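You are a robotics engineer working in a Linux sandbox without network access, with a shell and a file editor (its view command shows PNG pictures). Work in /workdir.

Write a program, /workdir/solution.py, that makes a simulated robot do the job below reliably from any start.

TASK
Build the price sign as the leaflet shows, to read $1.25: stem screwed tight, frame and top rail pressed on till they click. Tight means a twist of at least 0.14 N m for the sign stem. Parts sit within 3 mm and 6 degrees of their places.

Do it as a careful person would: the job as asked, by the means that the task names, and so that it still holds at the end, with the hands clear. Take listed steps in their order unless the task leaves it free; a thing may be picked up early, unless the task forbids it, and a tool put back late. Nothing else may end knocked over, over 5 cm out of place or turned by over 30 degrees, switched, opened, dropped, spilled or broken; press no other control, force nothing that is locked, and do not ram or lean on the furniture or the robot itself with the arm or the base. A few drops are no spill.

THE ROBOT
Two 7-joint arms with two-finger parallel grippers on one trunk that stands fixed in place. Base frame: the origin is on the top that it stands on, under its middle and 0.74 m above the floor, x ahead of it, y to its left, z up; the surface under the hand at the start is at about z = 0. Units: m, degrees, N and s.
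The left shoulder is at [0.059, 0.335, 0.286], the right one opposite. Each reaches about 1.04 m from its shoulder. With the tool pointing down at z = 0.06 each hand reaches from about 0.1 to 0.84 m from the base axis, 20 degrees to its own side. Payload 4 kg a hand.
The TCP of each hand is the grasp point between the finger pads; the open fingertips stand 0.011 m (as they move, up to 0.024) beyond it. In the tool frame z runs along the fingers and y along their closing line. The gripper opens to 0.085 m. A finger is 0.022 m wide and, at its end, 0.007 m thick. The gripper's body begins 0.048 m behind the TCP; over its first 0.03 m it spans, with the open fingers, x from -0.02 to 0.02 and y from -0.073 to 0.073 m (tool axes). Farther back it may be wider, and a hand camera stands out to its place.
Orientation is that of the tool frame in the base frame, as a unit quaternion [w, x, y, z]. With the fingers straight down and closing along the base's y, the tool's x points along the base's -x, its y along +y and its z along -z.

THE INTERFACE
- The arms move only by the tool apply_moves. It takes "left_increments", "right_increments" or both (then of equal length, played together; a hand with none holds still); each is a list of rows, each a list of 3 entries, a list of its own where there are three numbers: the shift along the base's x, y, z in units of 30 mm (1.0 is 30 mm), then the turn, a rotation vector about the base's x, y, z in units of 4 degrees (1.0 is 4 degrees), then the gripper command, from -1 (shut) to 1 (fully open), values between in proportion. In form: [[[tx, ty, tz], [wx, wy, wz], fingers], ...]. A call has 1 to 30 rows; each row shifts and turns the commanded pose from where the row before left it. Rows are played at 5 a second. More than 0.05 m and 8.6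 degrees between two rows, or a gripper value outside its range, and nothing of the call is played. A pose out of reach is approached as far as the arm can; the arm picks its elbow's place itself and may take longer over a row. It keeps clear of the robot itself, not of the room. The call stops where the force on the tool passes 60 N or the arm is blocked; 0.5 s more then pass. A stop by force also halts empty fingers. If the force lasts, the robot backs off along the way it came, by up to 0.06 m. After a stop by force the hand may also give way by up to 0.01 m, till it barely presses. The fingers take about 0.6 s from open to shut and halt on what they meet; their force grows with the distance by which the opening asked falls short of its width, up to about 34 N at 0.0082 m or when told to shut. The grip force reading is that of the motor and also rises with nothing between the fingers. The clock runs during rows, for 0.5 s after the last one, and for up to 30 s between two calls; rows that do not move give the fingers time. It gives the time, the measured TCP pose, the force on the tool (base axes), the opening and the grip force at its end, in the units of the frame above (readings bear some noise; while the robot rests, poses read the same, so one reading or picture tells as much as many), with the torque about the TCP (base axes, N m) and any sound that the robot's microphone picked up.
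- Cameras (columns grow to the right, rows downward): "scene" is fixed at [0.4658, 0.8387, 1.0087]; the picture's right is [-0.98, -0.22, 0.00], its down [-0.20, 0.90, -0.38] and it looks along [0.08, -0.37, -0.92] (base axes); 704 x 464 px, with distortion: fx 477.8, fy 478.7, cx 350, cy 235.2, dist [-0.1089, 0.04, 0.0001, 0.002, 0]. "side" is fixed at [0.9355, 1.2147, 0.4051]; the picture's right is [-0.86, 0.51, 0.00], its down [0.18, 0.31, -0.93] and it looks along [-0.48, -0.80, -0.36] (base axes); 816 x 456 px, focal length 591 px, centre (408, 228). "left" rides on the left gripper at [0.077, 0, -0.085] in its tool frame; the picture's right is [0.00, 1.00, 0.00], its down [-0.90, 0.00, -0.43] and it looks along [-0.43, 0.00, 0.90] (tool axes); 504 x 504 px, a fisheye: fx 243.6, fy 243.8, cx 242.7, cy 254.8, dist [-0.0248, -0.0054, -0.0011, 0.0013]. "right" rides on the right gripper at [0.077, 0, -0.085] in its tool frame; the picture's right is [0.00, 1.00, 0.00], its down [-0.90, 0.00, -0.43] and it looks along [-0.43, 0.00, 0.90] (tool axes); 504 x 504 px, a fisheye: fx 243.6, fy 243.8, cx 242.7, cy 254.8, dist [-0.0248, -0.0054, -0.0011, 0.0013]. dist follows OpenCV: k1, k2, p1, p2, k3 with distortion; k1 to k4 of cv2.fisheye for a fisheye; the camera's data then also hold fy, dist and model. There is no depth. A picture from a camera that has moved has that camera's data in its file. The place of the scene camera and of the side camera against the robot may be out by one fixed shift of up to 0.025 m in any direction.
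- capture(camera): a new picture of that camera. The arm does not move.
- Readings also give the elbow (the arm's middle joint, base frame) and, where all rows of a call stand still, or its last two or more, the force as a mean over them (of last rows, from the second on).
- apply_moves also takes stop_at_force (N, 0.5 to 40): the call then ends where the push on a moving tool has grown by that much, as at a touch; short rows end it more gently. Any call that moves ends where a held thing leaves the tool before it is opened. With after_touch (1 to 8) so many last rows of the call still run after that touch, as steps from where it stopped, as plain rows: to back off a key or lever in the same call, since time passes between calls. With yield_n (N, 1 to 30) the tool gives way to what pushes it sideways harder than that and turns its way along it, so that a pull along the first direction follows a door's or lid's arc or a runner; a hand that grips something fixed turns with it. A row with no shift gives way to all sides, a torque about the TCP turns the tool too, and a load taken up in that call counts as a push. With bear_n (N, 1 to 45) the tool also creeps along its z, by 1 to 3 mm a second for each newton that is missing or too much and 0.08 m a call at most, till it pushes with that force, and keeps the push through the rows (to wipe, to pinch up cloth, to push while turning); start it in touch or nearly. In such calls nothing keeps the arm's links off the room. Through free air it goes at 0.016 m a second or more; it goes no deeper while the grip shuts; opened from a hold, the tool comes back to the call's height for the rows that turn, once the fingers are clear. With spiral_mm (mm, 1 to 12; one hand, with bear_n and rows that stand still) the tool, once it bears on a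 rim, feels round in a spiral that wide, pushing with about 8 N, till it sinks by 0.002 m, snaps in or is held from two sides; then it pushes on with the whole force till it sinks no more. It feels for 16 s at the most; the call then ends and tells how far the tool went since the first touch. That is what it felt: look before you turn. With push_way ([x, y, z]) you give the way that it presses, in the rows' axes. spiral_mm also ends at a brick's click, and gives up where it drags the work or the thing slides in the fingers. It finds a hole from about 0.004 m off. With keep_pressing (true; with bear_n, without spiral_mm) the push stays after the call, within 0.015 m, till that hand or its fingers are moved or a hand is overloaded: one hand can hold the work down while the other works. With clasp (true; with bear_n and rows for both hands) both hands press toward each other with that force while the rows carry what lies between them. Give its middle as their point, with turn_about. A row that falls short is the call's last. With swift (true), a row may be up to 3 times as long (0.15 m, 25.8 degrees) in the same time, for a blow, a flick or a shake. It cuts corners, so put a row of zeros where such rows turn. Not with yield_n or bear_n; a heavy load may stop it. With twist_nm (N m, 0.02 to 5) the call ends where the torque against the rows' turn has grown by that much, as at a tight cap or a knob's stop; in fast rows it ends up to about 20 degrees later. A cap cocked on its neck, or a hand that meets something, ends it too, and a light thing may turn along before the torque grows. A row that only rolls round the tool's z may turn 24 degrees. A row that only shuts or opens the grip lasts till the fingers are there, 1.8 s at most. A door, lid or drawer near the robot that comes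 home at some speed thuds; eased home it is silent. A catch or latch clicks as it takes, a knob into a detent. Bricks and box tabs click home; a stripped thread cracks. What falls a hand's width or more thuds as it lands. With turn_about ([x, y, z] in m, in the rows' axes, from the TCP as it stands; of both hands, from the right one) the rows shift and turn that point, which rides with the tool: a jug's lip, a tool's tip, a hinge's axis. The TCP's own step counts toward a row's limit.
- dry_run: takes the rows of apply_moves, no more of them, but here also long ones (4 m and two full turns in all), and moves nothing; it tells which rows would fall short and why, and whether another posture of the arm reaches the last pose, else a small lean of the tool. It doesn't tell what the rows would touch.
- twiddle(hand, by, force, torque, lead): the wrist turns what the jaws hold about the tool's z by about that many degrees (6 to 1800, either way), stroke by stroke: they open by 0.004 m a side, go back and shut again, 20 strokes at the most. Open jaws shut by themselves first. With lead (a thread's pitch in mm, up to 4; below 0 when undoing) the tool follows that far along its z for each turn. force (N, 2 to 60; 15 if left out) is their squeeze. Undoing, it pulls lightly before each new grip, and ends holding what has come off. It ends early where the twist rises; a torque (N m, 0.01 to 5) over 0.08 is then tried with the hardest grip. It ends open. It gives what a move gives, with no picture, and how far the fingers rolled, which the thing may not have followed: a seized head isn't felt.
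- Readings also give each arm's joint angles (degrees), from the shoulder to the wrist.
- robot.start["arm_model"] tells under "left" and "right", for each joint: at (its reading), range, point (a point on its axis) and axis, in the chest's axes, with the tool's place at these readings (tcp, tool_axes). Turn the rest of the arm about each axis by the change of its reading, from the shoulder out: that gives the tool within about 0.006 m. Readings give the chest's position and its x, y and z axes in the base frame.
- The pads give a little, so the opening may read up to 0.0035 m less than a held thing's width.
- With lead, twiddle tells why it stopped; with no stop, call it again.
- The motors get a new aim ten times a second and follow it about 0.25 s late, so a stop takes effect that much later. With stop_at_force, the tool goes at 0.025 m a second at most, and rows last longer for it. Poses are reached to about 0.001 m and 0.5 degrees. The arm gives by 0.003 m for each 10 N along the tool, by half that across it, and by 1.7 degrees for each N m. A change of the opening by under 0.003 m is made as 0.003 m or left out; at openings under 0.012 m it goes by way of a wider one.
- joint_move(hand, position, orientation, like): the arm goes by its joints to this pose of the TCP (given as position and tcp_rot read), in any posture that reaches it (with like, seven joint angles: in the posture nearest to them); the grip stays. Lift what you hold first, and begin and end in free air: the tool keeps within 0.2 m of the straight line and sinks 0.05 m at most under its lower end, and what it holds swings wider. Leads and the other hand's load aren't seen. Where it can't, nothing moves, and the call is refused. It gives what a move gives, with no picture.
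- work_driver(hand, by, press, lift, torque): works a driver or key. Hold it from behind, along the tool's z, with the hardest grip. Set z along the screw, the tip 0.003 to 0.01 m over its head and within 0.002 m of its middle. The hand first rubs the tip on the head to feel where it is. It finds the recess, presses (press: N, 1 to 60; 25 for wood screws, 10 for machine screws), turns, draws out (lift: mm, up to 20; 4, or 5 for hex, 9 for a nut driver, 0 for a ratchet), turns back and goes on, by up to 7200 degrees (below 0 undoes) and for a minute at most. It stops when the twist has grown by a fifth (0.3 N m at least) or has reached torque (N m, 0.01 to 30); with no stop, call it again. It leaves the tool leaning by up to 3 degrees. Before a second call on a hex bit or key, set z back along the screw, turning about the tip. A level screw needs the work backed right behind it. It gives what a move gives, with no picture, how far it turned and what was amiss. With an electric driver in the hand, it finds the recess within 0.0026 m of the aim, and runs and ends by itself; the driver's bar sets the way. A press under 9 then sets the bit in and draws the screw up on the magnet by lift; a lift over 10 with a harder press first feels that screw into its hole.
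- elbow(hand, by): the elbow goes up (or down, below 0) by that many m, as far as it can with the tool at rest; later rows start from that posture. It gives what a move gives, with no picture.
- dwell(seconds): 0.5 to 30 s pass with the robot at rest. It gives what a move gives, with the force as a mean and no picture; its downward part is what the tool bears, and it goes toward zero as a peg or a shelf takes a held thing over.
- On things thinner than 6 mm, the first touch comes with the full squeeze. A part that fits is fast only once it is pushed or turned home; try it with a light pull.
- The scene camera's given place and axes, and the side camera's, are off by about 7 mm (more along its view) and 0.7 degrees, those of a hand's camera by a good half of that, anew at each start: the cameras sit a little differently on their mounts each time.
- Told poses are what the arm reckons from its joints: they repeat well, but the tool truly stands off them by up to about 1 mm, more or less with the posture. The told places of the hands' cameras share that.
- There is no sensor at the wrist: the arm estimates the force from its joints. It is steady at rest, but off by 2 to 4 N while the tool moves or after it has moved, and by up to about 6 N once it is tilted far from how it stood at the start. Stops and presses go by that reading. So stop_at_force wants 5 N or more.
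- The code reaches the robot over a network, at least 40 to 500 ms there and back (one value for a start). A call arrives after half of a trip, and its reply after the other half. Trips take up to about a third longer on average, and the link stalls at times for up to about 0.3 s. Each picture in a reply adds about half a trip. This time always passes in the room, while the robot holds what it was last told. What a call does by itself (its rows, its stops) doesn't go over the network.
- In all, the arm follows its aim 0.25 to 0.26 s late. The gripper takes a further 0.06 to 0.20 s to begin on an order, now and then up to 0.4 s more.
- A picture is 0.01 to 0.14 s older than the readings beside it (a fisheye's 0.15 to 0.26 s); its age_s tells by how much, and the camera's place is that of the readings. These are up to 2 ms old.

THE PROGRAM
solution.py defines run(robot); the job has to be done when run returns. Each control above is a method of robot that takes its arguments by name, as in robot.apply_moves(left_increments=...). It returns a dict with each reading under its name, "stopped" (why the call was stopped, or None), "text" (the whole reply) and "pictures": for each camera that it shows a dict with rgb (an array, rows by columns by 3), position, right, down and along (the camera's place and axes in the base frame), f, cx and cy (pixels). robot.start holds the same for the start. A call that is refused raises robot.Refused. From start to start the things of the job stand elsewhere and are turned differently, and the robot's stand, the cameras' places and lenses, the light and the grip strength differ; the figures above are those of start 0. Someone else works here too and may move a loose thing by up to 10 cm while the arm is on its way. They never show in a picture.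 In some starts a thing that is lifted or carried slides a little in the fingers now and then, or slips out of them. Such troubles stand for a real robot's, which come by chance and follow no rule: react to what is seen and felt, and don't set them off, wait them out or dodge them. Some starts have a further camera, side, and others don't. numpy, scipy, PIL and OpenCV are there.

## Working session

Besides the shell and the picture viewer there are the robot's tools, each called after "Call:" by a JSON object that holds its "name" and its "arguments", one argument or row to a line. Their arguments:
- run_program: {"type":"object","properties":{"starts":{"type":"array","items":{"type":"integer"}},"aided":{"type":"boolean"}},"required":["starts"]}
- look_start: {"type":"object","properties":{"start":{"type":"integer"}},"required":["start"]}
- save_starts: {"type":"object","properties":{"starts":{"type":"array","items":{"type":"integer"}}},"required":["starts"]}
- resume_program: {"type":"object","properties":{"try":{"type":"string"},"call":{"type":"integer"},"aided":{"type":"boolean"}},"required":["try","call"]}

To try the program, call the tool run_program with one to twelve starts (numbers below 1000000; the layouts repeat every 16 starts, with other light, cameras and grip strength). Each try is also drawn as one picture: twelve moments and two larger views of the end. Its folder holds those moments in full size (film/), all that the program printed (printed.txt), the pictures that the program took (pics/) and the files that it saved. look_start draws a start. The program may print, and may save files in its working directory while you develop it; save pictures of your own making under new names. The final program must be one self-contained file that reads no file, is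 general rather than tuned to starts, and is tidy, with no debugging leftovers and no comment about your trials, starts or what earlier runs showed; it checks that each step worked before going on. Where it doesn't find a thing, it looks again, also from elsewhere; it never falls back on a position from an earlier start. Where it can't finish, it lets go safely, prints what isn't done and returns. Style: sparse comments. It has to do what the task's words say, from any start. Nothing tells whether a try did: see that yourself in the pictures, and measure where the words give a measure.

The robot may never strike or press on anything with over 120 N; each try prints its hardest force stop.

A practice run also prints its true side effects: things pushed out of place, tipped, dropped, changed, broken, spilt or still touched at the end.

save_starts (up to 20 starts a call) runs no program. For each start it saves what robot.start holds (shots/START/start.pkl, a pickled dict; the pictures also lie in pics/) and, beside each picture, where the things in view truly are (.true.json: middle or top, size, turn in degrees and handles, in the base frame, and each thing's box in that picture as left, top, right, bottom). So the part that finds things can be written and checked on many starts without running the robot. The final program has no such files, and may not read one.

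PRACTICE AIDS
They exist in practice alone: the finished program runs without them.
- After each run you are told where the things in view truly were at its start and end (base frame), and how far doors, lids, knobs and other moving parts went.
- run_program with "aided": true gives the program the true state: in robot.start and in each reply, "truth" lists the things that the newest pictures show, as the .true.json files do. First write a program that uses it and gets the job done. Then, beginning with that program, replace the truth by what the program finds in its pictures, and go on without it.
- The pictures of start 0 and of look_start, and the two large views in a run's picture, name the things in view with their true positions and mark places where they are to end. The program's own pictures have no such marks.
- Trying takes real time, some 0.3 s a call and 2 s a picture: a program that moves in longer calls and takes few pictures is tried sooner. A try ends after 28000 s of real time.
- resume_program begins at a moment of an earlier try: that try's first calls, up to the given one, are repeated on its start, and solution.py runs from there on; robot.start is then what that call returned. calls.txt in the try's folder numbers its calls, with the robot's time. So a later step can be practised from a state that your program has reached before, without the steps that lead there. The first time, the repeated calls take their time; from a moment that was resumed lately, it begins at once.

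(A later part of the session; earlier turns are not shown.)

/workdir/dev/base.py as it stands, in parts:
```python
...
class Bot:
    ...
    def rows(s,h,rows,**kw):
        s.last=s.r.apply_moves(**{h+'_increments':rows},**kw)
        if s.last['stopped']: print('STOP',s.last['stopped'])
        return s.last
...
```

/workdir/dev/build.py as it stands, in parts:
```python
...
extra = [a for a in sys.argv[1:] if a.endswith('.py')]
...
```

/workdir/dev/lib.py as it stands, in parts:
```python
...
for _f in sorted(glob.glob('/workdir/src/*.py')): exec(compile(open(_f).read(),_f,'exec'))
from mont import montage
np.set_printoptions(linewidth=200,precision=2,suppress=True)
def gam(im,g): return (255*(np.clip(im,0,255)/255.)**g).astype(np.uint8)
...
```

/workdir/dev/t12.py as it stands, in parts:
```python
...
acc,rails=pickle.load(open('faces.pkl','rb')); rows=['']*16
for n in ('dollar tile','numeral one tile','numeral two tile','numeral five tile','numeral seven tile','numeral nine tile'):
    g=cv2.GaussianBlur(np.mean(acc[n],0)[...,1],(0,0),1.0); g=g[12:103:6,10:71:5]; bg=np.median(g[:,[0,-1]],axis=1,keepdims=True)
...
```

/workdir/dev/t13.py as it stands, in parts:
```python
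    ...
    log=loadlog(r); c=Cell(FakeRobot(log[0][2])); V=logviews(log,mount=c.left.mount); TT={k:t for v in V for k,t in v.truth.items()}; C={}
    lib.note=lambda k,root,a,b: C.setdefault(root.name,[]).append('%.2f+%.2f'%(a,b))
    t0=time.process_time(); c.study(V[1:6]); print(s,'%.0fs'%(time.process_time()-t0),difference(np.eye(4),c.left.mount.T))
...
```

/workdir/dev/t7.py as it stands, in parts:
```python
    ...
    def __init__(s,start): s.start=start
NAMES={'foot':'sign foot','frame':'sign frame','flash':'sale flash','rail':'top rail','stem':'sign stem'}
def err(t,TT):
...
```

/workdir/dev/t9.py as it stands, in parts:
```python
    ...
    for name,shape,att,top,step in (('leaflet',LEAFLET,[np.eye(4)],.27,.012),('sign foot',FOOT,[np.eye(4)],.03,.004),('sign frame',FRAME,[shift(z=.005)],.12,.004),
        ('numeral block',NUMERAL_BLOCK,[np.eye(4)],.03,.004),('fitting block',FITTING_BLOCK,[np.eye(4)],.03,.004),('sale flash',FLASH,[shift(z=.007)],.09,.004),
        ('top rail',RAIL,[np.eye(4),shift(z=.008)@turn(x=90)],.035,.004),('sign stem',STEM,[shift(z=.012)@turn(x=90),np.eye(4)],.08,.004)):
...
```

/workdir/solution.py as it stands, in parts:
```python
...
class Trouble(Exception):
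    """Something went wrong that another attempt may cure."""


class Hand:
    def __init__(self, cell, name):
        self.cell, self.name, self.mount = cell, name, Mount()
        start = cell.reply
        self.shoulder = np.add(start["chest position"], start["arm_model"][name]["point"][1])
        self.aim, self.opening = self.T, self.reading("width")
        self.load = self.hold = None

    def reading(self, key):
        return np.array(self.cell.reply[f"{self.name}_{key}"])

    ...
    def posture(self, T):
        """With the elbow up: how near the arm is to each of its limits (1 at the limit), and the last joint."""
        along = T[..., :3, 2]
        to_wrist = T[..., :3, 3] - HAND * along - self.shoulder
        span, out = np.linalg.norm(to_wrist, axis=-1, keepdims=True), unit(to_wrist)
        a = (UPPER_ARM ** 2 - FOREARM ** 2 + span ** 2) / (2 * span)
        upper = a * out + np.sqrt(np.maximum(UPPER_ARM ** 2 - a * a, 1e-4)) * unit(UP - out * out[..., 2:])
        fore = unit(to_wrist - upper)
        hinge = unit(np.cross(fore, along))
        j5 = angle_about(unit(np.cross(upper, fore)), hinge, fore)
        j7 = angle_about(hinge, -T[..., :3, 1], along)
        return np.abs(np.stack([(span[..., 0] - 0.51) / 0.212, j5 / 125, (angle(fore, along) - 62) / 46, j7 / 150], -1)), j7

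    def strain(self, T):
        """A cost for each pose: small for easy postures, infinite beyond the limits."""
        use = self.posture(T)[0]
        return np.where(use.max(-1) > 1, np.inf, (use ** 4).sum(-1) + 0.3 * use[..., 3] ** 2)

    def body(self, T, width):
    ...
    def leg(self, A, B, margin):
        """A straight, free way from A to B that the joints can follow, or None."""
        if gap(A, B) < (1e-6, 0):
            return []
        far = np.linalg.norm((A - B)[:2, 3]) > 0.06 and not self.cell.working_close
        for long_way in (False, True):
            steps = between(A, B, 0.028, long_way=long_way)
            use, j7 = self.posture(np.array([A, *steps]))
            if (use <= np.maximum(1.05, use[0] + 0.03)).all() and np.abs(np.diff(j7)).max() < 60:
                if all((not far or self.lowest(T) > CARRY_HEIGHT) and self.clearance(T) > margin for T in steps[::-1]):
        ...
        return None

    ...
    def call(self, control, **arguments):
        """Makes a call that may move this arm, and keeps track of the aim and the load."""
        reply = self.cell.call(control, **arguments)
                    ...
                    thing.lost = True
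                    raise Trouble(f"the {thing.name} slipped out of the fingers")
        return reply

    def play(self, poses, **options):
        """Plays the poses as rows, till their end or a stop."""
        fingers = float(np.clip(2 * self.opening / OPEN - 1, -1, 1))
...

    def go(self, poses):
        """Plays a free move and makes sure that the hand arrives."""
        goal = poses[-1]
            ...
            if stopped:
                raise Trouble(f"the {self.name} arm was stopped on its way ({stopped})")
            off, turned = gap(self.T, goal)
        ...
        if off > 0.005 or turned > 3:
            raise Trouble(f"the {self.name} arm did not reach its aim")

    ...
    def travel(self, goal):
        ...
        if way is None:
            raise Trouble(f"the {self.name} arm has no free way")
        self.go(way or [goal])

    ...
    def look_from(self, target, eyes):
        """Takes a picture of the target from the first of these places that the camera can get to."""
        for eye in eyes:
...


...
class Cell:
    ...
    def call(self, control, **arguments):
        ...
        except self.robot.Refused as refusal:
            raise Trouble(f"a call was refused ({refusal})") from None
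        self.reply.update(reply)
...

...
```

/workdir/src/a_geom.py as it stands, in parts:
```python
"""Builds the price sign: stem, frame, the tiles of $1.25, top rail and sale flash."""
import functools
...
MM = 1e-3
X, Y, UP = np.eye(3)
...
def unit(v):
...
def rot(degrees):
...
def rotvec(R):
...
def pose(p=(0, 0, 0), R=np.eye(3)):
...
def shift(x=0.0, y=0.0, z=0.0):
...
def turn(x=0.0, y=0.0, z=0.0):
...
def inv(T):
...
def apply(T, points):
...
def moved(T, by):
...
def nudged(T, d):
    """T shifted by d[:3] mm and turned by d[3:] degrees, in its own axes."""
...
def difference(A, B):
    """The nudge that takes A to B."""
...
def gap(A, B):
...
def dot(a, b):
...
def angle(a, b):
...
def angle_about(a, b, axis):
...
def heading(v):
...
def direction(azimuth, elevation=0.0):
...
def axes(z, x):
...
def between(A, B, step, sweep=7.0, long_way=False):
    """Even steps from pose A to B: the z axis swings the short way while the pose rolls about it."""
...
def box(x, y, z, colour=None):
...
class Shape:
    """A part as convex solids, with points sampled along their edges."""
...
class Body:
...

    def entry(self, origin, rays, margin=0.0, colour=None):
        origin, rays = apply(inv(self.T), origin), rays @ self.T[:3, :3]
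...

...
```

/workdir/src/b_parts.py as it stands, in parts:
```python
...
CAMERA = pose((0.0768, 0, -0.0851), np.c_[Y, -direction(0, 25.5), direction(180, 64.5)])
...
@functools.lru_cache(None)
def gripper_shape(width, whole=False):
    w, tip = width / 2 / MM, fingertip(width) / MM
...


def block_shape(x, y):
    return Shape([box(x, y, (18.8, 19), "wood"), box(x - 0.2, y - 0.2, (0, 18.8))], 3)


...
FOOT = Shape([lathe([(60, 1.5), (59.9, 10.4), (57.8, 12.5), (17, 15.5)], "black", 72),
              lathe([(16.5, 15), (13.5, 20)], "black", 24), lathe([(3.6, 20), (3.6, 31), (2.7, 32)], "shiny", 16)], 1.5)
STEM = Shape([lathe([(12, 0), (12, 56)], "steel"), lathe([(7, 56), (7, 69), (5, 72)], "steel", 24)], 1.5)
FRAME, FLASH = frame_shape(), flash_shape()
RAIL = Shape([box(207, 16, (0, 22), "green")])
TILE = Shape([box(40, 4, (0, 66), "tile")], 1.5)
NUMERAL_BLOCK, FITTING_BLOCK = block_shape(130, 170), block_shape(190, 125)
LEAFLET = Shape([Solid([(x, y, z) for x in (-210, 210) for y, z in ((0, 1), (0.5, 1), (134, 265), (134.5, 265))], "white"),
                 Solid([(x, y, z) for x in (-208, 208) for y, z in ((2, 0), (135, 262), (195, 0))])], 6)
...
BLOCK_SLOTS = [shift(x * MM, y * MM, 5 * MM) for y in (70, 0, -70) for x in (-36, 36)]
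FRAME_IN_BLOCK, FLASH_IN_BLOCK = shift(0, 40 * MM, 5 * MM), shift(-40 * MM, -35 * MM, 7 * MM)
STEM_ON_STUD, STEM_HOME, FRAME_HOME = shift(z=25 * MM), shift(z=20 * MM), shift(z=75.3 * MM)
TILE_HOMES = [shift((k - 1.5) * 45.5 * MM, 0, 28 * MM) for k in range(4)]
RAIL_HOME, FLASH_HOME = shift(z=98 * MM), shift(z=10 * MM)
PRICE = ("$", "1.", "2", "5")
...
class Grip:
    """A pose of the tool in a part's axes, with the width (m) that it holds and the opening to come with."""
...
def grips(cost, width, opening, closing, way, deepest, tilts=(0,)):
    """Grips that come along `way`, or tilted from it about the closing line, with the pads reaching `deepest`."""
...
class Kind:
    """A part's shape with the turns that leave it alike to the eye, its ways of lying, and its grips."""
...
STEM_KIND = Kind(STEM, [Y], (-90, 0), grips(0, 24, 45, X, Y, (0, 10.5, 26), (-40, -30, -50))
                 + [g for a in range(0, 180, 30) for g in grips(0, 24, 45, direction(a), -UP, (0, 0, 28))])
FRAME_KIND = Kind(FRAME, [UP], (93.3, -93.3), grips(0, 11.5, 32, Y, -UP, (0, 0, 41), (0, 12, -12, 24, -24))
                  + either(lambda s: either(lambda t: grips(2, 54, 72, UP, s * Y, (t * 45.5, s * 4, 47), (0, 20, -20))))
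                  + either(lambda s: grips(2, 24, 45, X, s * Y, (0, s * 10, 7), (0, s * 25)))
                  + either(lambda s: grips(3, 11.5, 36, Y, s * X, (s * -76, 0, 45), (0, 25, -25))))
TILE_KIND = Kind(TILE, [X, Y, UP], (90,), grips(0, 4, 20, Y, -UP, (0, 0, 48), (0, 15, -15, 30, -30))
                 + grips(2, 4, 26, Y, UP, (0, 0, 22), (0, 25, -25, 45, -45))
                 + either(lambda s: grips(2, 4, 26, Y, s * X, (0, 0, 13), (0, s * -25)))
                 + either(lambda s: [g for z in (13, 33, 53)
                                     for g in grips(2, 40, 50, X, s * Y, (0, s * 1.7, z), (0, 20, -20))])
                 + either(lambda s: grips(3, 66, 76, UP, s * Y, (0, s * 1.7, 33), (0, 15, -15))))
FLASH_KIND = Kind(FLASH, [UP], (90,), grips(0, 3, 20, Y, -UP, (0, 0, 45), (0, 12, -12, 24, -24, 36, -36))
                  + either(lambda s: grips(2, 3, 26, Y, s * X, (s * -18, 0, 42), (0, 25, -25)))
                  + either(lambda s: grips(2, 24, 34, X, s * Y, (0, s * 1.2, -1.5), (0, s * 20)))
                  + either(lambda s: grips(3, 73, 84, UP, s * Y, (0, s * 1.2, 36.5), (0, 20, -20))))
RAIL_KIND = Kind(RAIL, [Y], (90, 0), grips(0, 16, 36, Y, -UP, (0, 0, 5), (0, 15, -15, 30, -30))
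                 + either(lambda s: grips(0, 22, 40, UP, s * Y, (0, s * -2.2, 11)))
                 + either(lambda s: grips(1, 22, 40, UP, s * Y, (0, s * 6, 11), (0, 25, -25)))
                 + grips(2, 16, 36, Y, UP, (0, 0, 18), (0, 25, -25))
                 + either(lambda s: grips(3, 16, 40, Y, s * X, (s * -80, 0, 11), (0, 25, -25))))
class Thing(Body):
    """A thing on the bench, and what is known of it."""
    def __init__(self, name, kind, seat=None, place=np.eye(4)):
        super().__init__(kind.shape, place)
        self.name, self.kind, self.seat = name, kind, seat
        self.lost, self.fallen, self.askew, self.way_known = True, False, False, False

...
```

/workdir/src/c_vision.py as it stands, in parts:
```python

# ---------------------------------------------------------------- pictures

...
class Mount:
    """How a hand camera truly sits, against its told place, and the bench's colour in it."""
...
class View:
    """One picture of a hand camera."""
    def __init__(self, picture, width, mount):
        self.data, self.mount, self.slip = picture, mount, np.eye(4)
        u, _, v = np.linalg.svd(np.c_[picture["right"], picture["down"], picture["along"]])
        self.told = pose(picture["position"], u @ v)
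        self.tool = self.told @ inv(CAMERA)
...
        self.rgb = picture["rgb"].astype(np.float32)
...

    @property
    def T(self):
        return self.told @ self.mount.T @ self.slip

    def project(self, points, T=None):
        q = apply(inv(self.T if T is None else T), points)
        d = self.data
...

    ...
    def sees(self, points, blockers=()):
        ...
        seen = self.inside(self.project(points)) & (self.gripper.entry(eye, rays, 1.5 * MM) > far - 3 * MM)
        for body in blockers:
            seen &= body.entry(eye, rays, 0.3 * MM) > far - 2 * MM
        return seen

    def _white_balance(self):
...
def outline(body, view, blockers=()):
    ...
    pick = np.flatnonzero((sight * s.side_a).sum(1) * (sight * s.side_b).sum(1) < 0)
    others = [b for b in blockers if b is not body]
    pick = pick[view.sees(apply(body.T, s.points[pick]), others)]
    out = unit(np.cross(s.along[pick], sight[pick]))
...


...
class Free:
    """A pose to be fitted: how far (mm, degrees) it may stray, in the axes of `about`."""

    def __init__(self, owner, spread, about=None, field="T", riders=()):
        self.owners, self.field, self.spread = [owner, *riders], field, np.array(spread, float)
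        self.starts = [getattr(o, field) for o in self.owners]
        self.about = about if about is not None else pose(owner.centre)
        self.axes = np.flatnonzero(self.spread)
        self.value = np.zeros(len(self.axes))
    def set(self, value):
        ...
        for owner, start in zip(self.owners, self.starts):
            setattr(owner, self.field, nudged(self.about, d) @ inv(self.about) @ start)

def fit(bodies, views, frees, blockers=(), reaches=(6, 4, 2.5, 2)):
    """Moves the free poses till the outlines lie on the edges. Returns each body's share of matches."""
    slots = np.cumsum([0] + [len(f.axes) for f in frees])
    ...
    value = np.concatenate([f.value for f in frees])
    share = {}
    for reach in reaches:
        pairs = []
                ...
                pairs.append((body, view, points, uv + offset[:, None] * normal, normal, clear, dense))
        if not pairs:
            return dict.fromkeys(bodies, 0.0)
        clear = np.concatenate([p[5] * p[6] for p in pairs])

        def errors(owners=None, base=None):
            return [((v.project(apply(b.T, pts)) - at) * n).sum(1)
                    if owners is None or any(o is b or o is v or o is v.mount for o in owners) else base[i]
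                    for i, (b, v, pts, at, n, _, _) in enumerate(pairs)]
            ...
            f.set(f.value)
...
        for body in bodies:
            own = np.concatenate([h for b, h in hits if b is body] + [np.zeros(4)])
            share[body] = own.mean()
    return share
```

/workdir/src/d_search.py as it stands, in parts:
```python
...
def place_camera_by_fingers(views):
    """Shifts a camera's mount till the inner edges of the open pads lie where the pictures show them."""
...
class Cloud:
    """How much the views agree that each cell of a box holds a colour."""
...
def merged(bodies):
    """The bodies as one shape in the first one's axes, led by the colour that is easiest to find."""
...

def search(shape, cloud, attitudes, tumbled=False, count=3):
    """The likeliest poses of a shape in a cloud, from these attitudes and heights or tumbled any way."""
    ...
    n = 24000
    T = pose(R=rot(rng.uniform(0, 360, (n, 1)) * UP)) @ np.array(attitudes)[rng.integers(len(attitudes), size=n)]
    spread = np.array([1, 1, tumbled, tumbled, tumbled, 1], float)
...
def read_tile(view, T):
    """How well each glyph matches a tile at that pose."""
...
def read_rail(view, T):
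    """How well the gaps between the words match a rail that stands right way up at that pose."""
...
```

```bash
cd /workdir; python - <<'E'
p='src/c_vision.py'; s=open(p).read()
s=s.replace('''Returns each body's share of matches."""''','''Returns which points of each body match."""''')
s=s.replace("    share = {}\n","")
s=s.replace("""        if not pairs:
            return dict.fromkeys(bodies, 0.0)
""","""        if not pairs:
            return dict.fromkeys(bodies, [])
""")
i=s.index("        hits = [(p[0]")
s=s[:i]+'''    hits = [(p[0], (np.abs(e) < 1.0) & (p[5] > 0.25)) for p, e in zip(pairs, errors())]
    return {body: [hit for b, own in hits if b is body for hit in own] for body in bodies}


def share(*matches):
    return sum(map(np.sum, matches)) / (sum(map(len, matches)) + 4)
'''
open(p,'w').write(s)
p='src/d_search.py'; s=open(p).read()
s=s.replace("def search(shape, cloud, attitudes, tumbled=False, count=3):","def search(shape, cloud, attitudes, tumbled=False, yaws=(0, 360), count=3):").replace("rng.uniform(0, 360, (n, 1))","rng.uniform(*yaws, (n, 1))")
open(p,'w').write(s)
E
cat > src/e_arm.py <<'E'


# ---------------------------------------------------------------- the arms

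UPPER_ARM, FOREARM, HAND = 0.4208, 0.3143, 0.3097
OPEN, HOVER = 0.085, 0.07
GIVE = np.array([0.15, 0.15, 0.6]) * MM  # how far the aim runs ahead of a pressing tool, per newton


class Trouble(Exception):
    """Something went wrong that another attempt may cure."""


class Hand:
    def __init__(self, cell, name):
        self.cell, self.name, self.mount = cell, name, Mount()
        start = cell.reply
        self.shoulder = np.add(start["chest position"], start["arm_model"][name]["point"][1])
        self.aim, self.opening, self.tare = self.T, self.width, np.zeros(3)
        self.load = self.grip = self.hold = None

    def reading(self, key):
        return np.array(self.cell.reply[f"{self.name}_{key}"])

    @property
    def T(self):
        return pose(self.reading("position"), Rotation.from_quat(np.roll(self.reading("tcp_rot"), -1)).as_matrix())

    @property
    def width(self):
        return float(self.reading("width"))

    def posture(self, T):
        """With the elbow up: how near the arm is to each of its limits (1 at the limit), and the last joint."""
        along = T[..., :3, 2]
        to_wrist = T[..., :3, 3] - HAND * along - self.shoulder
        span, out = np.linalg.norm(to_wrist, axis=-1, keepdims=True), unit(to_wrist)
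        a = (UPPER_ARM ** 2 - FOREARM ** 2 + span ** 2) / (2 * span)
        upper = a * out + np.sqrt(np.maximum(UPPER_ARM ** 2 - a * a, 1e-4)) * unit(UP - out * out[..., 2:])
        fore = unit(to_wrist - upper)
        hinge = unit(np.cross(fore, along))
        j5 = angle_about(unit(np.cross(upper, fore)), hinge, fore)
        j7 = angle_about(hinge, -T[..., :3, 1], along)
        return np.abs(np.stack([(span[..., 0] - 0.51) / 0.212, j5 / 125, (angle(fore, along) - 62) / 46, j7 / 150], -1)), j7

    def strain(self, T):
        """A cost for each pose: small for easy postures, infinite beyond the limits."""
        use = self.posture(T)[0]
        return np.where(use.max(-1) > 1, np.inf, (use ** 4).sum(-1) + 0.3 * use[..., 3] ** 2)

    def bodies(self, T):
        return [gripper(T, self.width)] + ([Body(self.load.shape, T @ self.hold)] if self.load else [])

    def clearance(self, T):
        return min(a.clearance(b) for a in self.bodies(T) for b in self.cell.obstacles(self))

    def lowest(self, T):
        return min(body.heights[0] for body in self.bodies(T))

    def leg(self, A, B, margin, floor):
        """A straight, free way from A to B that the joints can follow, or None."""
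        if gap(A, B) < (1e-6, 0):
            return []
        far = np.linalg.norm((A - B)[:2, 3]) > 0.06
        for long_way in (False, True):
            steps = between(A, B, 0.028, long_way=long_way)
            use, j7 = self.posture(np.array([A, *steps]))
            if (use <= np.maximum(1.05, use[0] + 0.03)).all() and np.abs(np.diff(j7)).max() < 60:
                if not far or all(self.lowest(T) > floor for T in [A, *steps]):
                    if all(self.clearance(T) > margin for T in steps[::-1]):
                        return [*steps, B]
        return None

    def route(self, goal):
        """The shortest of some ways to the goal; far stretches pass above the loose things where they can."""
        start = self.aim
        margin = min(0.02, self.clearance(start), self.clearance(goal)) - 0.002
        middle = self.shoulder * (1, 1, 0) + 0.43 * direction(heading(goal[:3, 3] + start[:3, 3] - 2 * self.shoulder))
        outward = unit((middle - self.shoulder) * (1, 1, 0))
        for floor in (self.cell.skyline() + 0.012, 0.06):
            ends = []
            for T in start, goal:
                rise = max(0.02, floor + 0.005 - self.lowest(T))
                ends.append([T, moved(T, UP * rise), moved(T, UP * (rise + 0.05)), moved(T, UP * (rise + 0.12)),
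                             moved(T @ shift(z=-0.05), UP * max(0, rise + 0.05 * T[2, 2]))])
            vias = [[]] + [[pose(middle + UP * h, axes(-UP, outward))] for h in (0.28, 0.38)]
            ways = [[start, a, *via, b, goal] for a in ends[0] for via in vias for b in ends[1]]
            ways.sort(key=lambda way: sum(np.dot(gap(A, B), (1, 0.002)) for A, B in zip(way, way[1:])))
            legs = {}
            for way in ways:
                for A, B in zip(way, way[1:]):
                    if (id(A), id(B)) not in legs:
                        legs[id(A), id(B)] = self.leg(A, B, margin, floor)
                    if legs[id(A), id(B)] is None:
                        break
                else:
                    return [T for A, B in zip(way, way[1:]) for T in legs[id(A), id(B)]] or [goal]
        return None

    def call(self, control, **arguments):
        """Makes a call that may move this arm, and keeps track of the aim and the load."""
        reply = self.cell.call(control, **arguments)
        if reply["stopped"] or control != "apply_moves":
            self.aim = self.T
        if self.load:
            self.load.T = self.T @ self.hold
        for hand in self.cell.hands:
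            if hand.load and hand.width < 0.4 * hand.grip.width:
                thing, hand.load = hand.load, None
                if not self.cell.holder(thing):
                    thing.lose()
                    raise Trouble(f"the {thing.name} slipped out of the fingers")
        return reply

    def play(self, poses, **options):
        """Plays the poses as rows, till their end or a stop."""
        fingers = float(np.clip(2 * self.opening / OPEN - 1, -1, 1))
        for first in range(0, len(poses), 30):
            part = [self.aim, *poses[first:first + 30]]
            rows = [[((B - A)[:3, 3] / 0.03).tolist(), (rotvec(B[:3, :3] @ A[:3, :3].T) / 4).tolist(), fingers]
                    for A, B in zip(part, part[1:])]
            self.aim = part[-1]
            reply = self.call("apply_moves", **{self.name + "_increments": rows}, **options)
            if reply["stopped"]:
                break
        return reply

    def go(self, poses):
        """Plays a free move and makes sure that the hand arrives."""
        goal = poses[-1]
        for _ in range(3):
            stopped = self.play([*poses, goal])["stopped"]
            if stopped:
                raise Trouble(f"the {self.name} arm was stopped on its way ({stopped})")
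            off, turned = gap(self.T, goal)
            if off < 0.002 and turned < 1.2:
                self.aim = nudged(self.aim, 0.25 * difference(self.aim, self.T))
                return
            self.aim = self.T
            poses = between(self.aim, goal, 0.02)
        if off > 0.005 or turned > 3:
            raise Trouble(f"the {self.name} arm did not reach its aim")

    def line(self, goal, step=0.012):
        self.go(between(self.aim, goal, step))

    def travel(self, goal):
        way = self.route(goal)
        if way is None:
            raise Trouble(f"the {self.name} arm has no free way")
        self.go(way)

    def feel(self, goal, force=8):
        """Moves gently toward the goal till something is touched. Returns how far short of it the tool is."""
        self.tare = self.reading("force")
        if not self.play([*between(self.aim, goal, 0.005), goal], stop_at_force=force)["stopped"]:
            self.unload()
        return gap(self.T, goal)[0]

    def press(self, force, poses=None, **options):
        """Bears down with that force, then takes the load off again. Returns the reply to the pressing."""
        reply = self.play(poses or [self.aim] * 6, bear_n=force, push_way=[0, 0, -1], **options)
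        if not reply["stopped"]:
            T = self.T
            self.aim = moved(T, -T[:3, :3] @ (GIVE * ((self.reading("force") - self.tare) @ T[:3, :3])))
        self.unload()
        return reply

    def unload(self):
        if gap(self.aim, self.T)[0] > 0.0015:
            self.play(between(self.aim, self.T, 0.008))

    def fingers(self, opening):
        self.opening = opening
        self.play([self.aim])

    def look(self):
        view = View(self.cell.call("capture", camera=self.name)["pictures"][self.name], self.width, self.mount)
        if self.load:
            self.load.T = view.tool @ self.hold
            view.load = Body(self.load.shape, self.load.T)
        return view

    def look_from(self, target, eyes):
        """Takes a picture of the target from the first of these places that the camera can get to."""
        for eye in eyes:
            R = axes(target - eye, direction(17)) @ rot(np.arange(0, 360, 15)[:, None] * UP)
            tilts = np.repeat([10, 25, -8], len(R))
            T = pose(eye, np.tile(R, (3, 1, 1)) @ rot(tilts[:, None] * Y)) @ shift(*-CAMERA[:3, 3])
            effort = np.array([gap(self.aim, A)[1] for A in T]) / 400
            cost = self.strain(T) + effort + np.abs(tilts - 10) / 60
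            for k in np.argsort(cost)[:10]:
                way = self.route(T[k]) if cost[k] < np.inf and self.clearance(T[k]) > 0.025 else None
                if way is not None:
                    self.go(way)
                    return self.look()
        return None
E
python - <<'E'
p='/workdir/src/a_geom.py'; s=open(p).read()
s=s.replace('''    def entry(self, origin, rays, margin=0.0, colour=None):''','''    @property
    def heights(self):
        z = self.shape.corners @ self.T[2, :3] + self.T[2, 3]
        return z.min(), z.max()

    def entry(self, origin, rays, margin=0.0, colour=None):''')
open(p,'w').write(s)
p='/workdir/src/b_parts.py'; s=open(p).read()
s=s.replace('''def block_shape''','''def gripper(T, width, whole=True):
    return Body(gripper_shape(round(width, 3), whole), T)


def block_shape''').replace("def gripper_shape(width, whole=False):","def gripper_shape(width, whole):")
s+='''
    def lose(self):
        self.lost, self.fallen, self.way_known, self.seat = True, True, False, None
'''
open(p,'w').write(s)
p='/workdir/src/c_vision.py'; s=open(p).read()
s=s.replace("self.gripper = Body(gripper_shape(round(width, 3)), self.tool)","self.gripper, self.load = gripper(self.tool, width, False), None")
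s=s.replace("self.data, self.mount, self.slip = picture, mount, np.eye(4)","self.data, self.mount = picture, mount").replace("self.told @ self.mount.T @ self.slip","self.told @ self.mount.T")
s=s.replace("if owners is None or any(o is b or o is v or o is v.mount for o in owners) else base[i]","if owners is None or b in owners or v.mount in owners else base[i]")
s=s.replace("    others = [b for b in blockers if b is not body]\n","    others = [b for b in [*blockers, view.load] if b and b is not body]\n")
s=s.replace('''    def __init__(self, owner, spread, about=None, field="T", riders=()):
        self.owners, self.field, self.spread = [owner, *riders], field, np.array(spread, float)
        self.starts = [getattr(o, field) for o in self.owners]
        self.about = about if about is not None else pose(owner.centre)
''','''    def __init__(self, owners, spread, about=None):
        self.owners, self.starts, self.spread = owners, [o.T for o in owners], np.array(spread, float)
        self.about = about if about is not None else pose(owners[0].centre)
''').replace("            setattr(owner, self.field, nudged(self.about, d) @ inv(self.about) @ start)","            owner.T = nudged(self.about, d) @ inv(self.about) @ start")
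open(p,'w').write(s)
p='/workdir/src/d_search.py'; s=open(p).read()
s=s.replace("""            for body in blockers:
                hit = body.entry(eye, rays)
                depth = np.minimum(depth, hit + 1.5 * step)
""","""            for body in filter(None, [*blockers, view.load]):
                depth = np.minimum(depth, body.entry(eye, rays) + 1.5 * step)
""")
open(p,'w').write(s)
E
cat > src/f_cell.py <<'E'


# ---------------------------------------------------------------- the workplace

BENCH = pose((0.55, 0.55, 0), rot([0, 0, 45]))
FACING = turn(z=-135)  # how a thing stands that faces the bench's front
SURROUNDINGS = [Body(Shape([solid]), BENCH) for solid in (
    box(1600, (-480, 140), (-40, 0)), box(2400, (-500, -400), (0, 1200)),
    box((-900, -420), (-480, 140), (0, 130)), box((400, 900), (-480, 140), (0, 170)))]
UNSEEN = Body(Shape([box(900, (-400, -130), (0, 275)), box(900, (-130, 140), (0, 200))]), BENCH)
WORK_AREA = np.array([(-0.42, -0.44, 0), (0.40, 0.14, 0.27)])
SURVEY = (((-250, 120, 400), (-160, -50)), ((-190, -110, 440), (-160, -30)), ((110, -70, 440), (150, -30)),
          ((210, 130, 390), (150, -50)), ((-30, 230, 360), (-20, -60)))
ON_THE_LEVEL = np.array([1, 1, 0, 0, 0, 1])


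class Cell:
    """The robot, the things on its bench, and the looking that keeps track of them."""

    def __init__(self, robot):
        self.robot, self.reply = robot, dict(robot.start)
        self.hands = self.left, self.right = Hand(self, "left"), Hand(self, "right")
        self.leaflet, self.foot = Thing("leaflet", Kind(LEAFLET), None, FACING), Thing("foot", Kind(FOOT))
        self.numeral_block = Thing("numeral block", Kind(NUMERAL_BLOCK, [UP]), None, FACING)
        self.fitting_block = Thing("fitting block", Kind(FITTING_BLOCK, [UP]), None, FACING)
        self.frame = Thing("frame", FRAME_KIND, self.fitting_block, FACING @ FRAME_IN_BLOCK)
        self.flash = Thing("flash", FLASH_KIND, self.fitting_block, FACING @ FLASH_IN_BLOCK)
        self.tiles = [Thing("tile", TILE_KIND, self.numeral_block, FACING @ slot) for slot in BLOCK_SLOTS]
        self.rail, self.stem = Thing("rail", RAIL_KIND), Thing("stem", STEM_KIND)
        self.things = [self.leaflet, self.foot, self.fitting_block, self.frame, self.flash, self.numeral_block,
                       *self.tiles, self.rail, self.stem]
        self.surveys = 0

    def call(self, control, **arguments):
        try:
            reply = getattr(self.robot, control)(**arguments)
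        except self.robot.Refused as refusal:
            raise Trouble(f"a call was refused ({refusal})") from None
        self.reply.update(reply)
        return reply

    def other(self, hand):
        return self.right if hand is self.left else self.left

    def holder(self, thing):
        return next((hand for hand in self.hands if hand.load is thing), None)

    def standing(self, but=()):
        return [t for t in self.things if not t.lost and t not in but and not self.holder(t)]

    def group(self, root):
        return [root] + [t for t in self.things if t.root is root and t is not root]

    def skyline(self):
        return max([0.11] + [t.heights[1] for t in self.standing([self.leaflet])])

    def obstacles(self, hand):
        other = self.other(hand)
        return [*SURROUNDINGS, *self.standing(), *other.bodies(other.aim)] + [UNSEEN] * self.leaflet.lost

    def put(self, root, T):
        change = T @ inv(root.T)
        for thing in self.group(root):
            thing.T = change @ thing.T

    def match(self, root, views, spread, reaches):
        """Fits a thing, with all that sits in it, to the views. Returns the share of its outline that matches."""
        group = self.group(root)
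        free = Free(group, np.full(6, spread) * (1 if root.askew else ON_THE_LEVEL))
        return share(*fit(group, views, [free], self.standing(group), reaches).values())

    def locate(self, root, views):
        """Searches the views for a thing, with all that sits in it."""
        group, before, large = self.group(root), root.T, root is self.leaflet
        shape = merged(group)
        rests = [shift(z=level) @ T for T in root.kind.rests for level in (0, 0.019)[:1 + root.fallen]]
        low, high = WORK_AREA.copy()
        if not root.fallen:
            high[2] = max(apply(T, shape.corners)[:, 2].max() for T in rests) + 0.012
        cloud = Cloud(views, shape.colour, self.standing(group), BENCH, low, high, 0.01 if large else 0.004)
        yaws = heading(FACING[:3, 0]) + np.array([-1, 1]) * (20 if large else 180)
        found = []
        for askew in (False, True)[:1 + root.fallen]:
            for T in search(shape, cloud, rests, askew, yaws):
                bulk = cloud.score(shape, T[None])[0]
                for turned in root.kind.flips[:2]:
                    root.askew = askew
                    self.put(root, T @ turned)
                    score = bulk + self.match(root, views, 6 + 14 * large, (20, 14, 8, 5, 3) if large else (8, 5, 3, 2))
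                    note("candidate", root, askew, bulk, score)  #DEV
                    found.append((score - 0.1 * askew + 0.04 * root.T[:3, 0] @ before[:3, 0], root.T, askew))
        score, T, root.askew = max(found, key=lambda f: f[0], default=(0, before, False))
        self.put(root, T if score > 0.7 else before)
        for thing in group:
            thing.lost = score <= 0.7
        note("located", root, score)  #DEV

    def calibrate(self, views):
        """Finds the left camera's turn from how its views of the same things agree."""
        groups = [self.group(t) for t in (self.foot, self.fitting_block, self.numeral_block) if not t.lost]
        bodies = sum(groups, [])
        for reaches in (4, 3, 2), (2, 2):
            frees = [Free(group, 3 * ON_THE_LEVEL) for group in groups]
            frees.append(Free([self.left.mount], [0.3] * 3 + [0.5] * 3, inv(CAMERA)))
            fit(bodies, views, frees, self.standing(bodies), reaches)
            place_camera_by_fingers(views)

    def survey(self):
        """Looks the bench over, from other places each time, and finds what isn't where it was."""
        views, rng = [], np.random.default_rng(self.surveys)
        for eye, target in SURVEY:
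            eye = eye + rng.uniform(-50, 50, 3) * (self.surveys > 0)
            eyes = [apply(BENCH, eye * (k, 1, 1) * MM) for k in (1, 0.8, 0.6)]
            views.append(self.left.look_from(apply(BENCH, np.r_[target, 0] * MM), eyes))
        self.study([v for v in views if v])

    def study(self, views):
        first, self.surveys = self.surveys == 0, self.surveys + 1
        if first:
            place_camera_by_fingers(views)
        roots = [t for t in self.things if t.root is t and not self.holder(t)]
        for root in roots:
            if not root.lost and self.match(root, views, 3, (4, 3, 2)) < 0.4:
                for thing in self.group(root):
                    thing.lost = True
        for root in roots:
            if first and root is self.rail:
                self.calibrate(views)
            if root.lost:
                self.locate(root, views)

    def look_at(self, thing, *stations, distance=0.22):
        """Pictures of a thing from about these azimuths and elevations."""
        views = [self.left.look_from(thing.centre, [thing.centre + (distance + d) * direction(azimuth + a, elevation + e)
                                                    for d in (0, 0.07) for e in (0, 14) for a in (0, 25, -25, 50, -50)])
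                 for azimuth, elevation in stations]
        if not any(views):
            raise Trouble(f"the {thing.name} can't be looked at")
        return [v for v in views if v]

    def follow(self, root, views):
        """Corrects a thing's place from new views, unless it has gone from there."""
        before = root.T
        matched = self.match(root, views, 1 if root.askew else 3, (8, 5, 3, 2))
        note("follow", root, matched, *difference(before, root.T))  #DEV
        if matched < 0.4:
            self.put(root, before)
            for thing in self.group(root):
                thing.lost = True
            raise Trouble(f"the {root.name} is not where it was seen")

    def adjust(self, thing, views, play):
        """Fits a thing alone, within its play in its own axes. Returns the share of its outline that matches."""
        before = thing.T  #DEV
        matched = share(fit([thing], views, [Free([thing], play, thing.T)], self.standing(), (4, 3, 2))[thing])
        note("adjust", thing, matched, *difference(before, thing.T))  #DEV
        return matched

    def read(self, thing, views):
        """Reads a tile or the rail, which tells the way round it is and a tile's label."""
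        readings = []
        for turned, view in itertools.product(thing.kind.flips, views):
            T = thing.T @ turned
            scores = read_tile(view, T) if thing.shape is TILE else {"rail": read_rail(view, T)}
            readings += [(score, label, T) for label, score in scores.items()]
        score, label, T = max(readings, key=lambda r: r[0])
        note("read", thing, label, *sorted(r[0] for r in readings)[:-4:-1])  #DEV
        thing.way_known = score > (0.6 if thing.shape is TILE else 0.4)
        if thing.way_known:
            thing.T, thing.label = T, label
            thing.name = f"tile {label}" if thing.shape is TILE else label

    def inspect(self, thing):
        """Takes a close look at a thing before it is picked up."""
        if thing.lost:
            raise Trouble(f"the {thing.name} is not to be seen")
        if thing.seat:
            views = self.look_at(thing, (heading(-thing.T[:3, 1]), 52))
            self.follow(thing.root, views)
            if self.adjust(thing, views, (1, 0.5, 0, 1, 0, 0.5)) < 0.3:
                thing.lose()
                raise Trouble(f"the {thing.name} is not in its place")
        else:
            side = unit(np.cross(UP, thing.T[:3, 2 * (thing is self.stem)]))
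            side = heading(side * np.sign(side @ BENCH[:3, 1]))
            views = self.look_at(thing, *[(side + 90, 55), (side - 90, 55)] * thing.fallen, (side, 50), (side, 84))
            self.choose_attitude(thing, views)
            self.follow(thing, views[-1:])
        if thing.shape in (TILE, RAIL):
            self.read(thing, views)

    def choose_attitude(self, thing, views):
        """Finds which way a loose thing rests."""
        level, centre = max(thing.heights[0], 0), thing.centre
        options = [(thing.T, True)] if thing.fallen else []
        for rest in thing.kind.rests:
            T = shift(z=level * (level > 0.008)) @ turn(z=heading(thing.T[:3, 0])) @ rest
            options.append((moved(T, (centre - apply(T, thing.shape.centre)) * (1, 1, 0)), False))
        found = []
        for (T, askew), turned in itertools.product(options, thing.kind.flips[:1 + (thing.shape in (STEM, FLASH))]):
            thing.T, thing.askew = T @ turned, askew
            found.append((self.match(thing, views, 5, (12, 8, 5, 3, 2)) - 0.08 * askew, thing.T, askew))
        note("attitude", thing, *[f[0] for f in found])  #DEV
        _, thing.T, thing.askew = max(found, key=lambda f: f[0])

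    def check_hold(self, hand, view):
        """Corrects how the load sits in the fingers, where it may have slid."""
        free = Free([view.load], (2, 0, 3, 0, 3, 0), view.tool @ shift(z=0.012))
        matched = share(fit([view.load], [view], [free], self.standing(), (12, 8, 5, 3, 2))[view.load])
        note("hold", hand.load, matched, *free.value, *free.doubt)  #DEV
        if matched > 0.4:
            hand.load.T = view.load.T
            hand.hold = inv(view.tool) @ view.load.T
E
sed -i 's/        self.name, self.kind, self.seat = name, kind, seat/        self.name, self.kind, self.seat, self.label = name, kind, seat, None/' src/b_parts.py
cat > src/g_handling.py <<'E'


# ---------------------------------------------------------------- handling parts

PARKED = pose((0.30, -0.04, 0.30), axes(-UP, -X))
LETTING_GO = 0.009


def cheapest(options, rough, extra):
    """The option of least cost, or None; the slow `extra` is worked out only while it can matter."""
    best, least = None, np.inf
    for k in np.argsort(rough):
        if rough[k] >= least:
            break
        cost = rough[k] + extra(options[k])
        if cost < least:
            best, least = options[k], cost
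    return least, best


class Handler(Cell):
    """Picks parts up, passes them between the hands and sets them in."""

    def reach(self, hand, T):
        return (hand.strain(T) + hand.strain(T @ shift(z=-HOVER)) + hand.strain(moved(T, UP * HOVER))) / 3

    def crowding(self, hand, T, opening, thing):
        """A cost for the want of room on the way to T along the fingers."""
        cost, bodies = 0.0, [gripper(T @ shift(z=-back), opening) for back in (0, 0.015, 0.04)]
        for obstacle in self.obstacles(hand):
            room = min(body.clearance(obstacle, 0.012) for body in bodies) if obstacle is not thing else 0.012
            if room < -0.2 * MM:
                return np.inf
            cost += 0.6 * (1 - room / 0.012) ** 3
        return cost

    def picking(self, thing, grip):
        T = thing.T @ grip.T
        cost = grip.cost + self.reach(self.left, T)
        return cost + self.crowding(self.left, T, grip.opening, thing) if cost < np.inf else cost

    def placing(self, thing, grip, seat, homes):
        """The cost of setting a thing at the best of its homes on the seat with that grip, and that home."""
        rough = self.reach(self.left, seat.T @ np.array([home for home, _ in homes]) @ grip.T) + [c for _, c in homes]
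        return cheapest([home for home, _ in homes], rough,
                        lambda home: self.crowding(self.left, seat.T @ home @ grip.T, grip.width + LETTING_GO, thing))

    def direct_grip(self, thing, seat, homes):
        """The best grip that both takes the thing from where it is and sets it in, or None."""
        options = thing.kind.grips
        rough = [g.cost + self.reach(self.left, thing.T @ g.T) for g in options]
        return cheapest(options, rough, lambda g: self.crowding(self.left, thing.T @ g.T, g.opening, thing)
                        + self.placing(thing, g, seat, homes)[0])[1]

    def shut_on(self, hand, thing, grip):
        """Shuts the fingers on a thing, which they turn and shift till it lies flat between them."""
        hand.fingers(0)
        note("grip", thing, hand.width / MM, *difference(thing.T @ grip.T, hand.T))  #DEV
        if not -4.5 * MM < hand.width - grip.width < 2.5 * MM:
            hand.fingers(grip.opening)
            hand.line(hand.aim @ shift(z=-HOVER))
            raise Trouble(f"the fingers missed the {thing.name}")
        hand.load, hand.grip = thing, grip
        hand.hold = inv(nudged(grip.T, difference(thing.T @ grip.T, hand.T) * (1, 0, 1, 0, 1, 0)))

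    def come_to(self, thing, grip):
        """Brings the open fingers round a thing, with a last look at it on the way."""
        hand = self.left
        hand.fingers(grip.opening)
        hand.travel(thing.T @ grip.T @ shift(z=-HOVER))
        self.follow(thing.root, [hand.look()])
        hand.line(thing.T @ grip.T @ shift(z=0.01 - HOVER))
        goal = thing.T @ grip.T @ shift(z=0.5 * MM)
        if hand.feel(goal, 10) > 3 * MM and hand.feel(goal, 10) > 3 * MM:
            hand.line(hand.aim @ shift(z=-0.05))
            raise Trouble(f"something is in the way of the fingers at the {thing.name}")

    def pick(self, thing, grip):
        hand = self.left
        self.come_to(thing, grip)
        self.shut_on(hand, thing, grip)
        thing.origin = (thing.seat, inv(thing.seat.T) @ thing.T) if thing.seat else None
        thing.seat, thing.askew = None, False
        hand.line(moved(hand.aim, UP * 0.02), 0.004)
        hand.line(moved(hand.aim, UP * 0.045))

    def fetch(self, thing, seat, homes):
        """Gets a thing into the left hand so that it can be set on the seat. Returns the home to aim for."""
        if not self.holder(thing):
            self.inspect(thing)
            sure = thing.way_known or thing.shape not in (TILE, RAIL)
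            grip = sure and self.direct_grip(thing, seat, homes)
            if not grip:
                raise Trouble(f"the {thing.name} can't be gripped where it is")
            self.pick(thing, grip)
        return self.placing(thing, self.left.grip, seat, homes)[1]

    def lower(self, seat, home, entry, enough, spiral):
        """Lowers the load, which meets the seat `entry` above its home, till it is within `enough` of that."""
        hand, thing = self.left, self.left.load

        def over(height):
            return seat.T @ shift(z=height) @ home @ inv(hand.hold)

        def height():
            return (inv(seat.T) @ thing.T - home)[2, 3]

        def sight():
            view = hand.look()
            self.check_hold(hand, view)
            self.follow(seat.root, [view])

        if seat.lost:
            raise Trouble(f"the {seat.name} is not to be seen")
        top = max(t.heights[1] for t in self.group(seat.root))
        hand.travel(over(max(top + 0.015 - hand.lowest(over(0)), entry + 0.02)))
        sight()
        for _ in range(2):
            hand.line(over(entry + 0.008))
            sight()
            hand.line(over(entry + 0.004))
            note("aim", thing, *difference(over(entry + 0.004), hand.T))  #DEV
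            hand.feel(over(-MM))
            note("felt", thing, height() / MM)  #DEV
            if height() > enough:
                hand.press(8, spiral_mm=spiral)
                note("spiralled", thing, height() / MM)  #DEV
            if height() < enough:
                return
            hand.line(moved(hand.aim, UP * (entry + 0.008 - height())), 0.005)
        raise Trouble(f"the {thing.name} does not go in")

    def release(self, hand, seat=None, home=None):
        thing, hand.load = hand.load, None
        if seat:
            thing.seat, thing.T, thing.fallen = seat, seat.T @ home, False
        hand.fingers(hand.grip.width + LETTING_GO)
        hand.line(hand.aim @ shift(z=-0.03), 0.008)
        hand.line(hand.aim @ shift(z=-0.03))
E
cat > src/h_job.py <<'E'


# ---------------------------------------------------------------- the job

class Assembly(Handler):
    def set_stem(self):
        homes = [(turn(z=a) @ STEM_ON_STUD, 0) for a in range(0, 360, 15)]
        home = self.fetch(self.stem, self.foot, homes)
        self.lower(self.foot, home, 7 * MM, 2.5 * MM, 4)
        self.release(self.left, self.foot, home)

    def tighten_stem(self):
        hand, stem = self.left, self.stem
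        upright = [g for g in stem.kind.grips if g.T[2, 2] < -0.99]
        grip = min(upright, key=lambda g: self.picking(stem, g))
        self.come_to(stem, grip)
        level = hand.aim
        for _ in range(6):
            reply = hand.call("twiddle", hand=hand.name, by=720, force=15, torque=0.2, lead=1.25)
            note("twiddle", stem, reply["stopped"], reply.get("fingers rolled"))  #DEV
            if reply["stopped"] and "twist" in reply["stopped"] and abs(reply.get("fingers rolled", 0)) < 30:
                break
        hand.opening = hand.width
        hand.call("elbow", hand=hand.name, by=0.3)
        stem.T = stem.T @ inv(STEM_ON_STUD) @ STEM_HOME
        hand.line(moved(level, -UP * 0.012))
        hand.fingers(0)
        hand.tare, untwisted = hand.reading("force"), hand.reading("moment")[2]
        reply = hand.press(10, [hand.aim @ turn(z=2 * max(k, 0)) for k in range(-2, 11)])
        note("twist", stem, reply["left_moment"][2] - untwisted)  #DEV
        hand.fingers(0.045)
        hand.line(moved(hand.aim, UP * HOVER))

    def sign_homes(self):
        return [(inv(self.foot.T) @ pose(self.foot.T[:3, 3]) @ FACING @ turn(z=a) @ FRAME_HOME, abs(a) / 15) for a in (0, 15, -15, 30, -30)]

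    def fit_frame(self):
        hand = self.left
        home = self.fetch(self.frame, self.foot, self.sign_homes())
        self.lower(self.foot, home, 17 * MM, 8 * MM, 4)
        for force in (28, 40):
            reply = hand.press(force)
            note("press", self.frame, reply.get("heard"), (inv(self.foot.T) @ self.frame.T - home)[2, 3] / MM)  #DEV
            if reply.get("heard"):
                break
        self.release(hand, self.foot, home)
        self.examine(self.frame)

    def examine(self, thing):
        views = self.look_at(thing, (heading(-self.frame.T[:3, 1]), 30), distance=0.24)
        self.follow(self.foot, views)
        T = thing.T
        self.adjust(thing, views, (2, 0, 3, 0, 2, 0))
        thing.T = T
        if thing.shape in (TILE, RAIL):
            self.read(thing, views)

    def read_tiles(self):
        block = self.numeral_block
        views = self.look_at(block, (heading(-block.T[:3, 1]), 52), distance=0.26)
        self.follow(block, views)
        for tile in self.tiles:
            self.read(tile, views)

    def fit_tile(self, label):
        tile = next(t for t in self.tiles if t.label == label)
        home = self.fetch(tile, self.frame, [(TILE_HOMES[PRICE.index(label)], 0)])
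        self.lower(self.frame, home, 46 * MM, 10 * MM, 3)
        self.release(self.left, self.frame, home)
        self.examine(tile)

    def set_rail(self):
        homes = [(shift(z=5 * MM) @ RAIL_HOME @ turn(z=a), 0) for a in (0, 180)]
        home = self.fetch(self.rail, self.frame, homes)
        self.lower(self.frame, home, 5 * MM, 2.5 * MM, 3)
        self.release(self.left, self.frame, home)
        self.examine(self.rail)

    def press_rail(self):
        hand, rail = self.left, self.rail
        options = [rail.T @ g.T for g in grips(0, 0, 0, Y, -UP, (0, 0, 22))]
        T = min(options, key=hand.strain)
        hand.fingers(0)
        hand.travel(T @ shift(z=-0.04))
        self.follow(self.foot, [hand.look()])
        T = min([rail.T @ g.T for g in grips(0, 0, 0, Y, -UP, (0, 0, 22))], key=hand.strain)
        hand.line(T @ shift(z=-0.008))
        hand.feel(T @ shift(z=0.005))
        note("touch", rail, *difference(T, hand.T))  #DEV
        for force in (20, 30, 42):
            reply = hand.press(force)
            note("press", rail, reply.get("heard"), *difference(T, hand.T))  #DEV
        rail.T = shift(z=-5 * MM) @ rail.T
        hand.line(T @ shift(z=-0.04))
        self.examine(rail)

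    def fit_flash(self):
        home = self.fetch(self.flash, self.rail, [(FLASH_HOME @ turn(z=a), 0) for a in (0, 180)])
        self.lower(self.rail, home, 12 * MM, 4 * MM, 3)
        self.release(self.left, self.rail, home)
        self.examine(self.flash)


def run(robot):
    job = Assembly(robot)
    job.right.travel(PARKED)
    job.survey()
    job.set_stem()
    job.tighten_stem()
    job.fit_frame()
    job.read_tiles()
    for label in PRICE:
        job.fit_tile(label)
    job.set_rail()
    job.press_rail()
    job.fit_flash()
E
cat > dev/rec.py <<'E'


NAMES = {'foot': 'sign foot', 'frame': 'sign frame', 'flash': 'sale flash', 'rail': 'top rail', 'stem': 'sign stem', 'tile $': 'dollar tile',
         'tile 1.': 'numeral one tile', 'tile 2': 'numeral two tile', 'tile 5': 'numeral five tile', 'tile 7': 'numeral seven tile', 'tile 9': 'numeral nine tile'}
LOG, TRUTH, STATES = [], {}, {}
def note(what, thing, *values):
    t = TRUTH.get(NAMES.get(thing.name, thing.name)); e = ''
    if t and what not in ('candidate', 'twiddle', 'twist', 'aim', 'felt', 'spiralled', 'press', 'touch', 'grip'):
        e = ' ERR %.1f %.1f %.1f y%.1f' % (*(thing.centre - t['centre']) * 1000, (heading(thing.T[:3, 2 if thing.shape is STEM else 0]) - t['yaw'] + 90) % 180 - 90)
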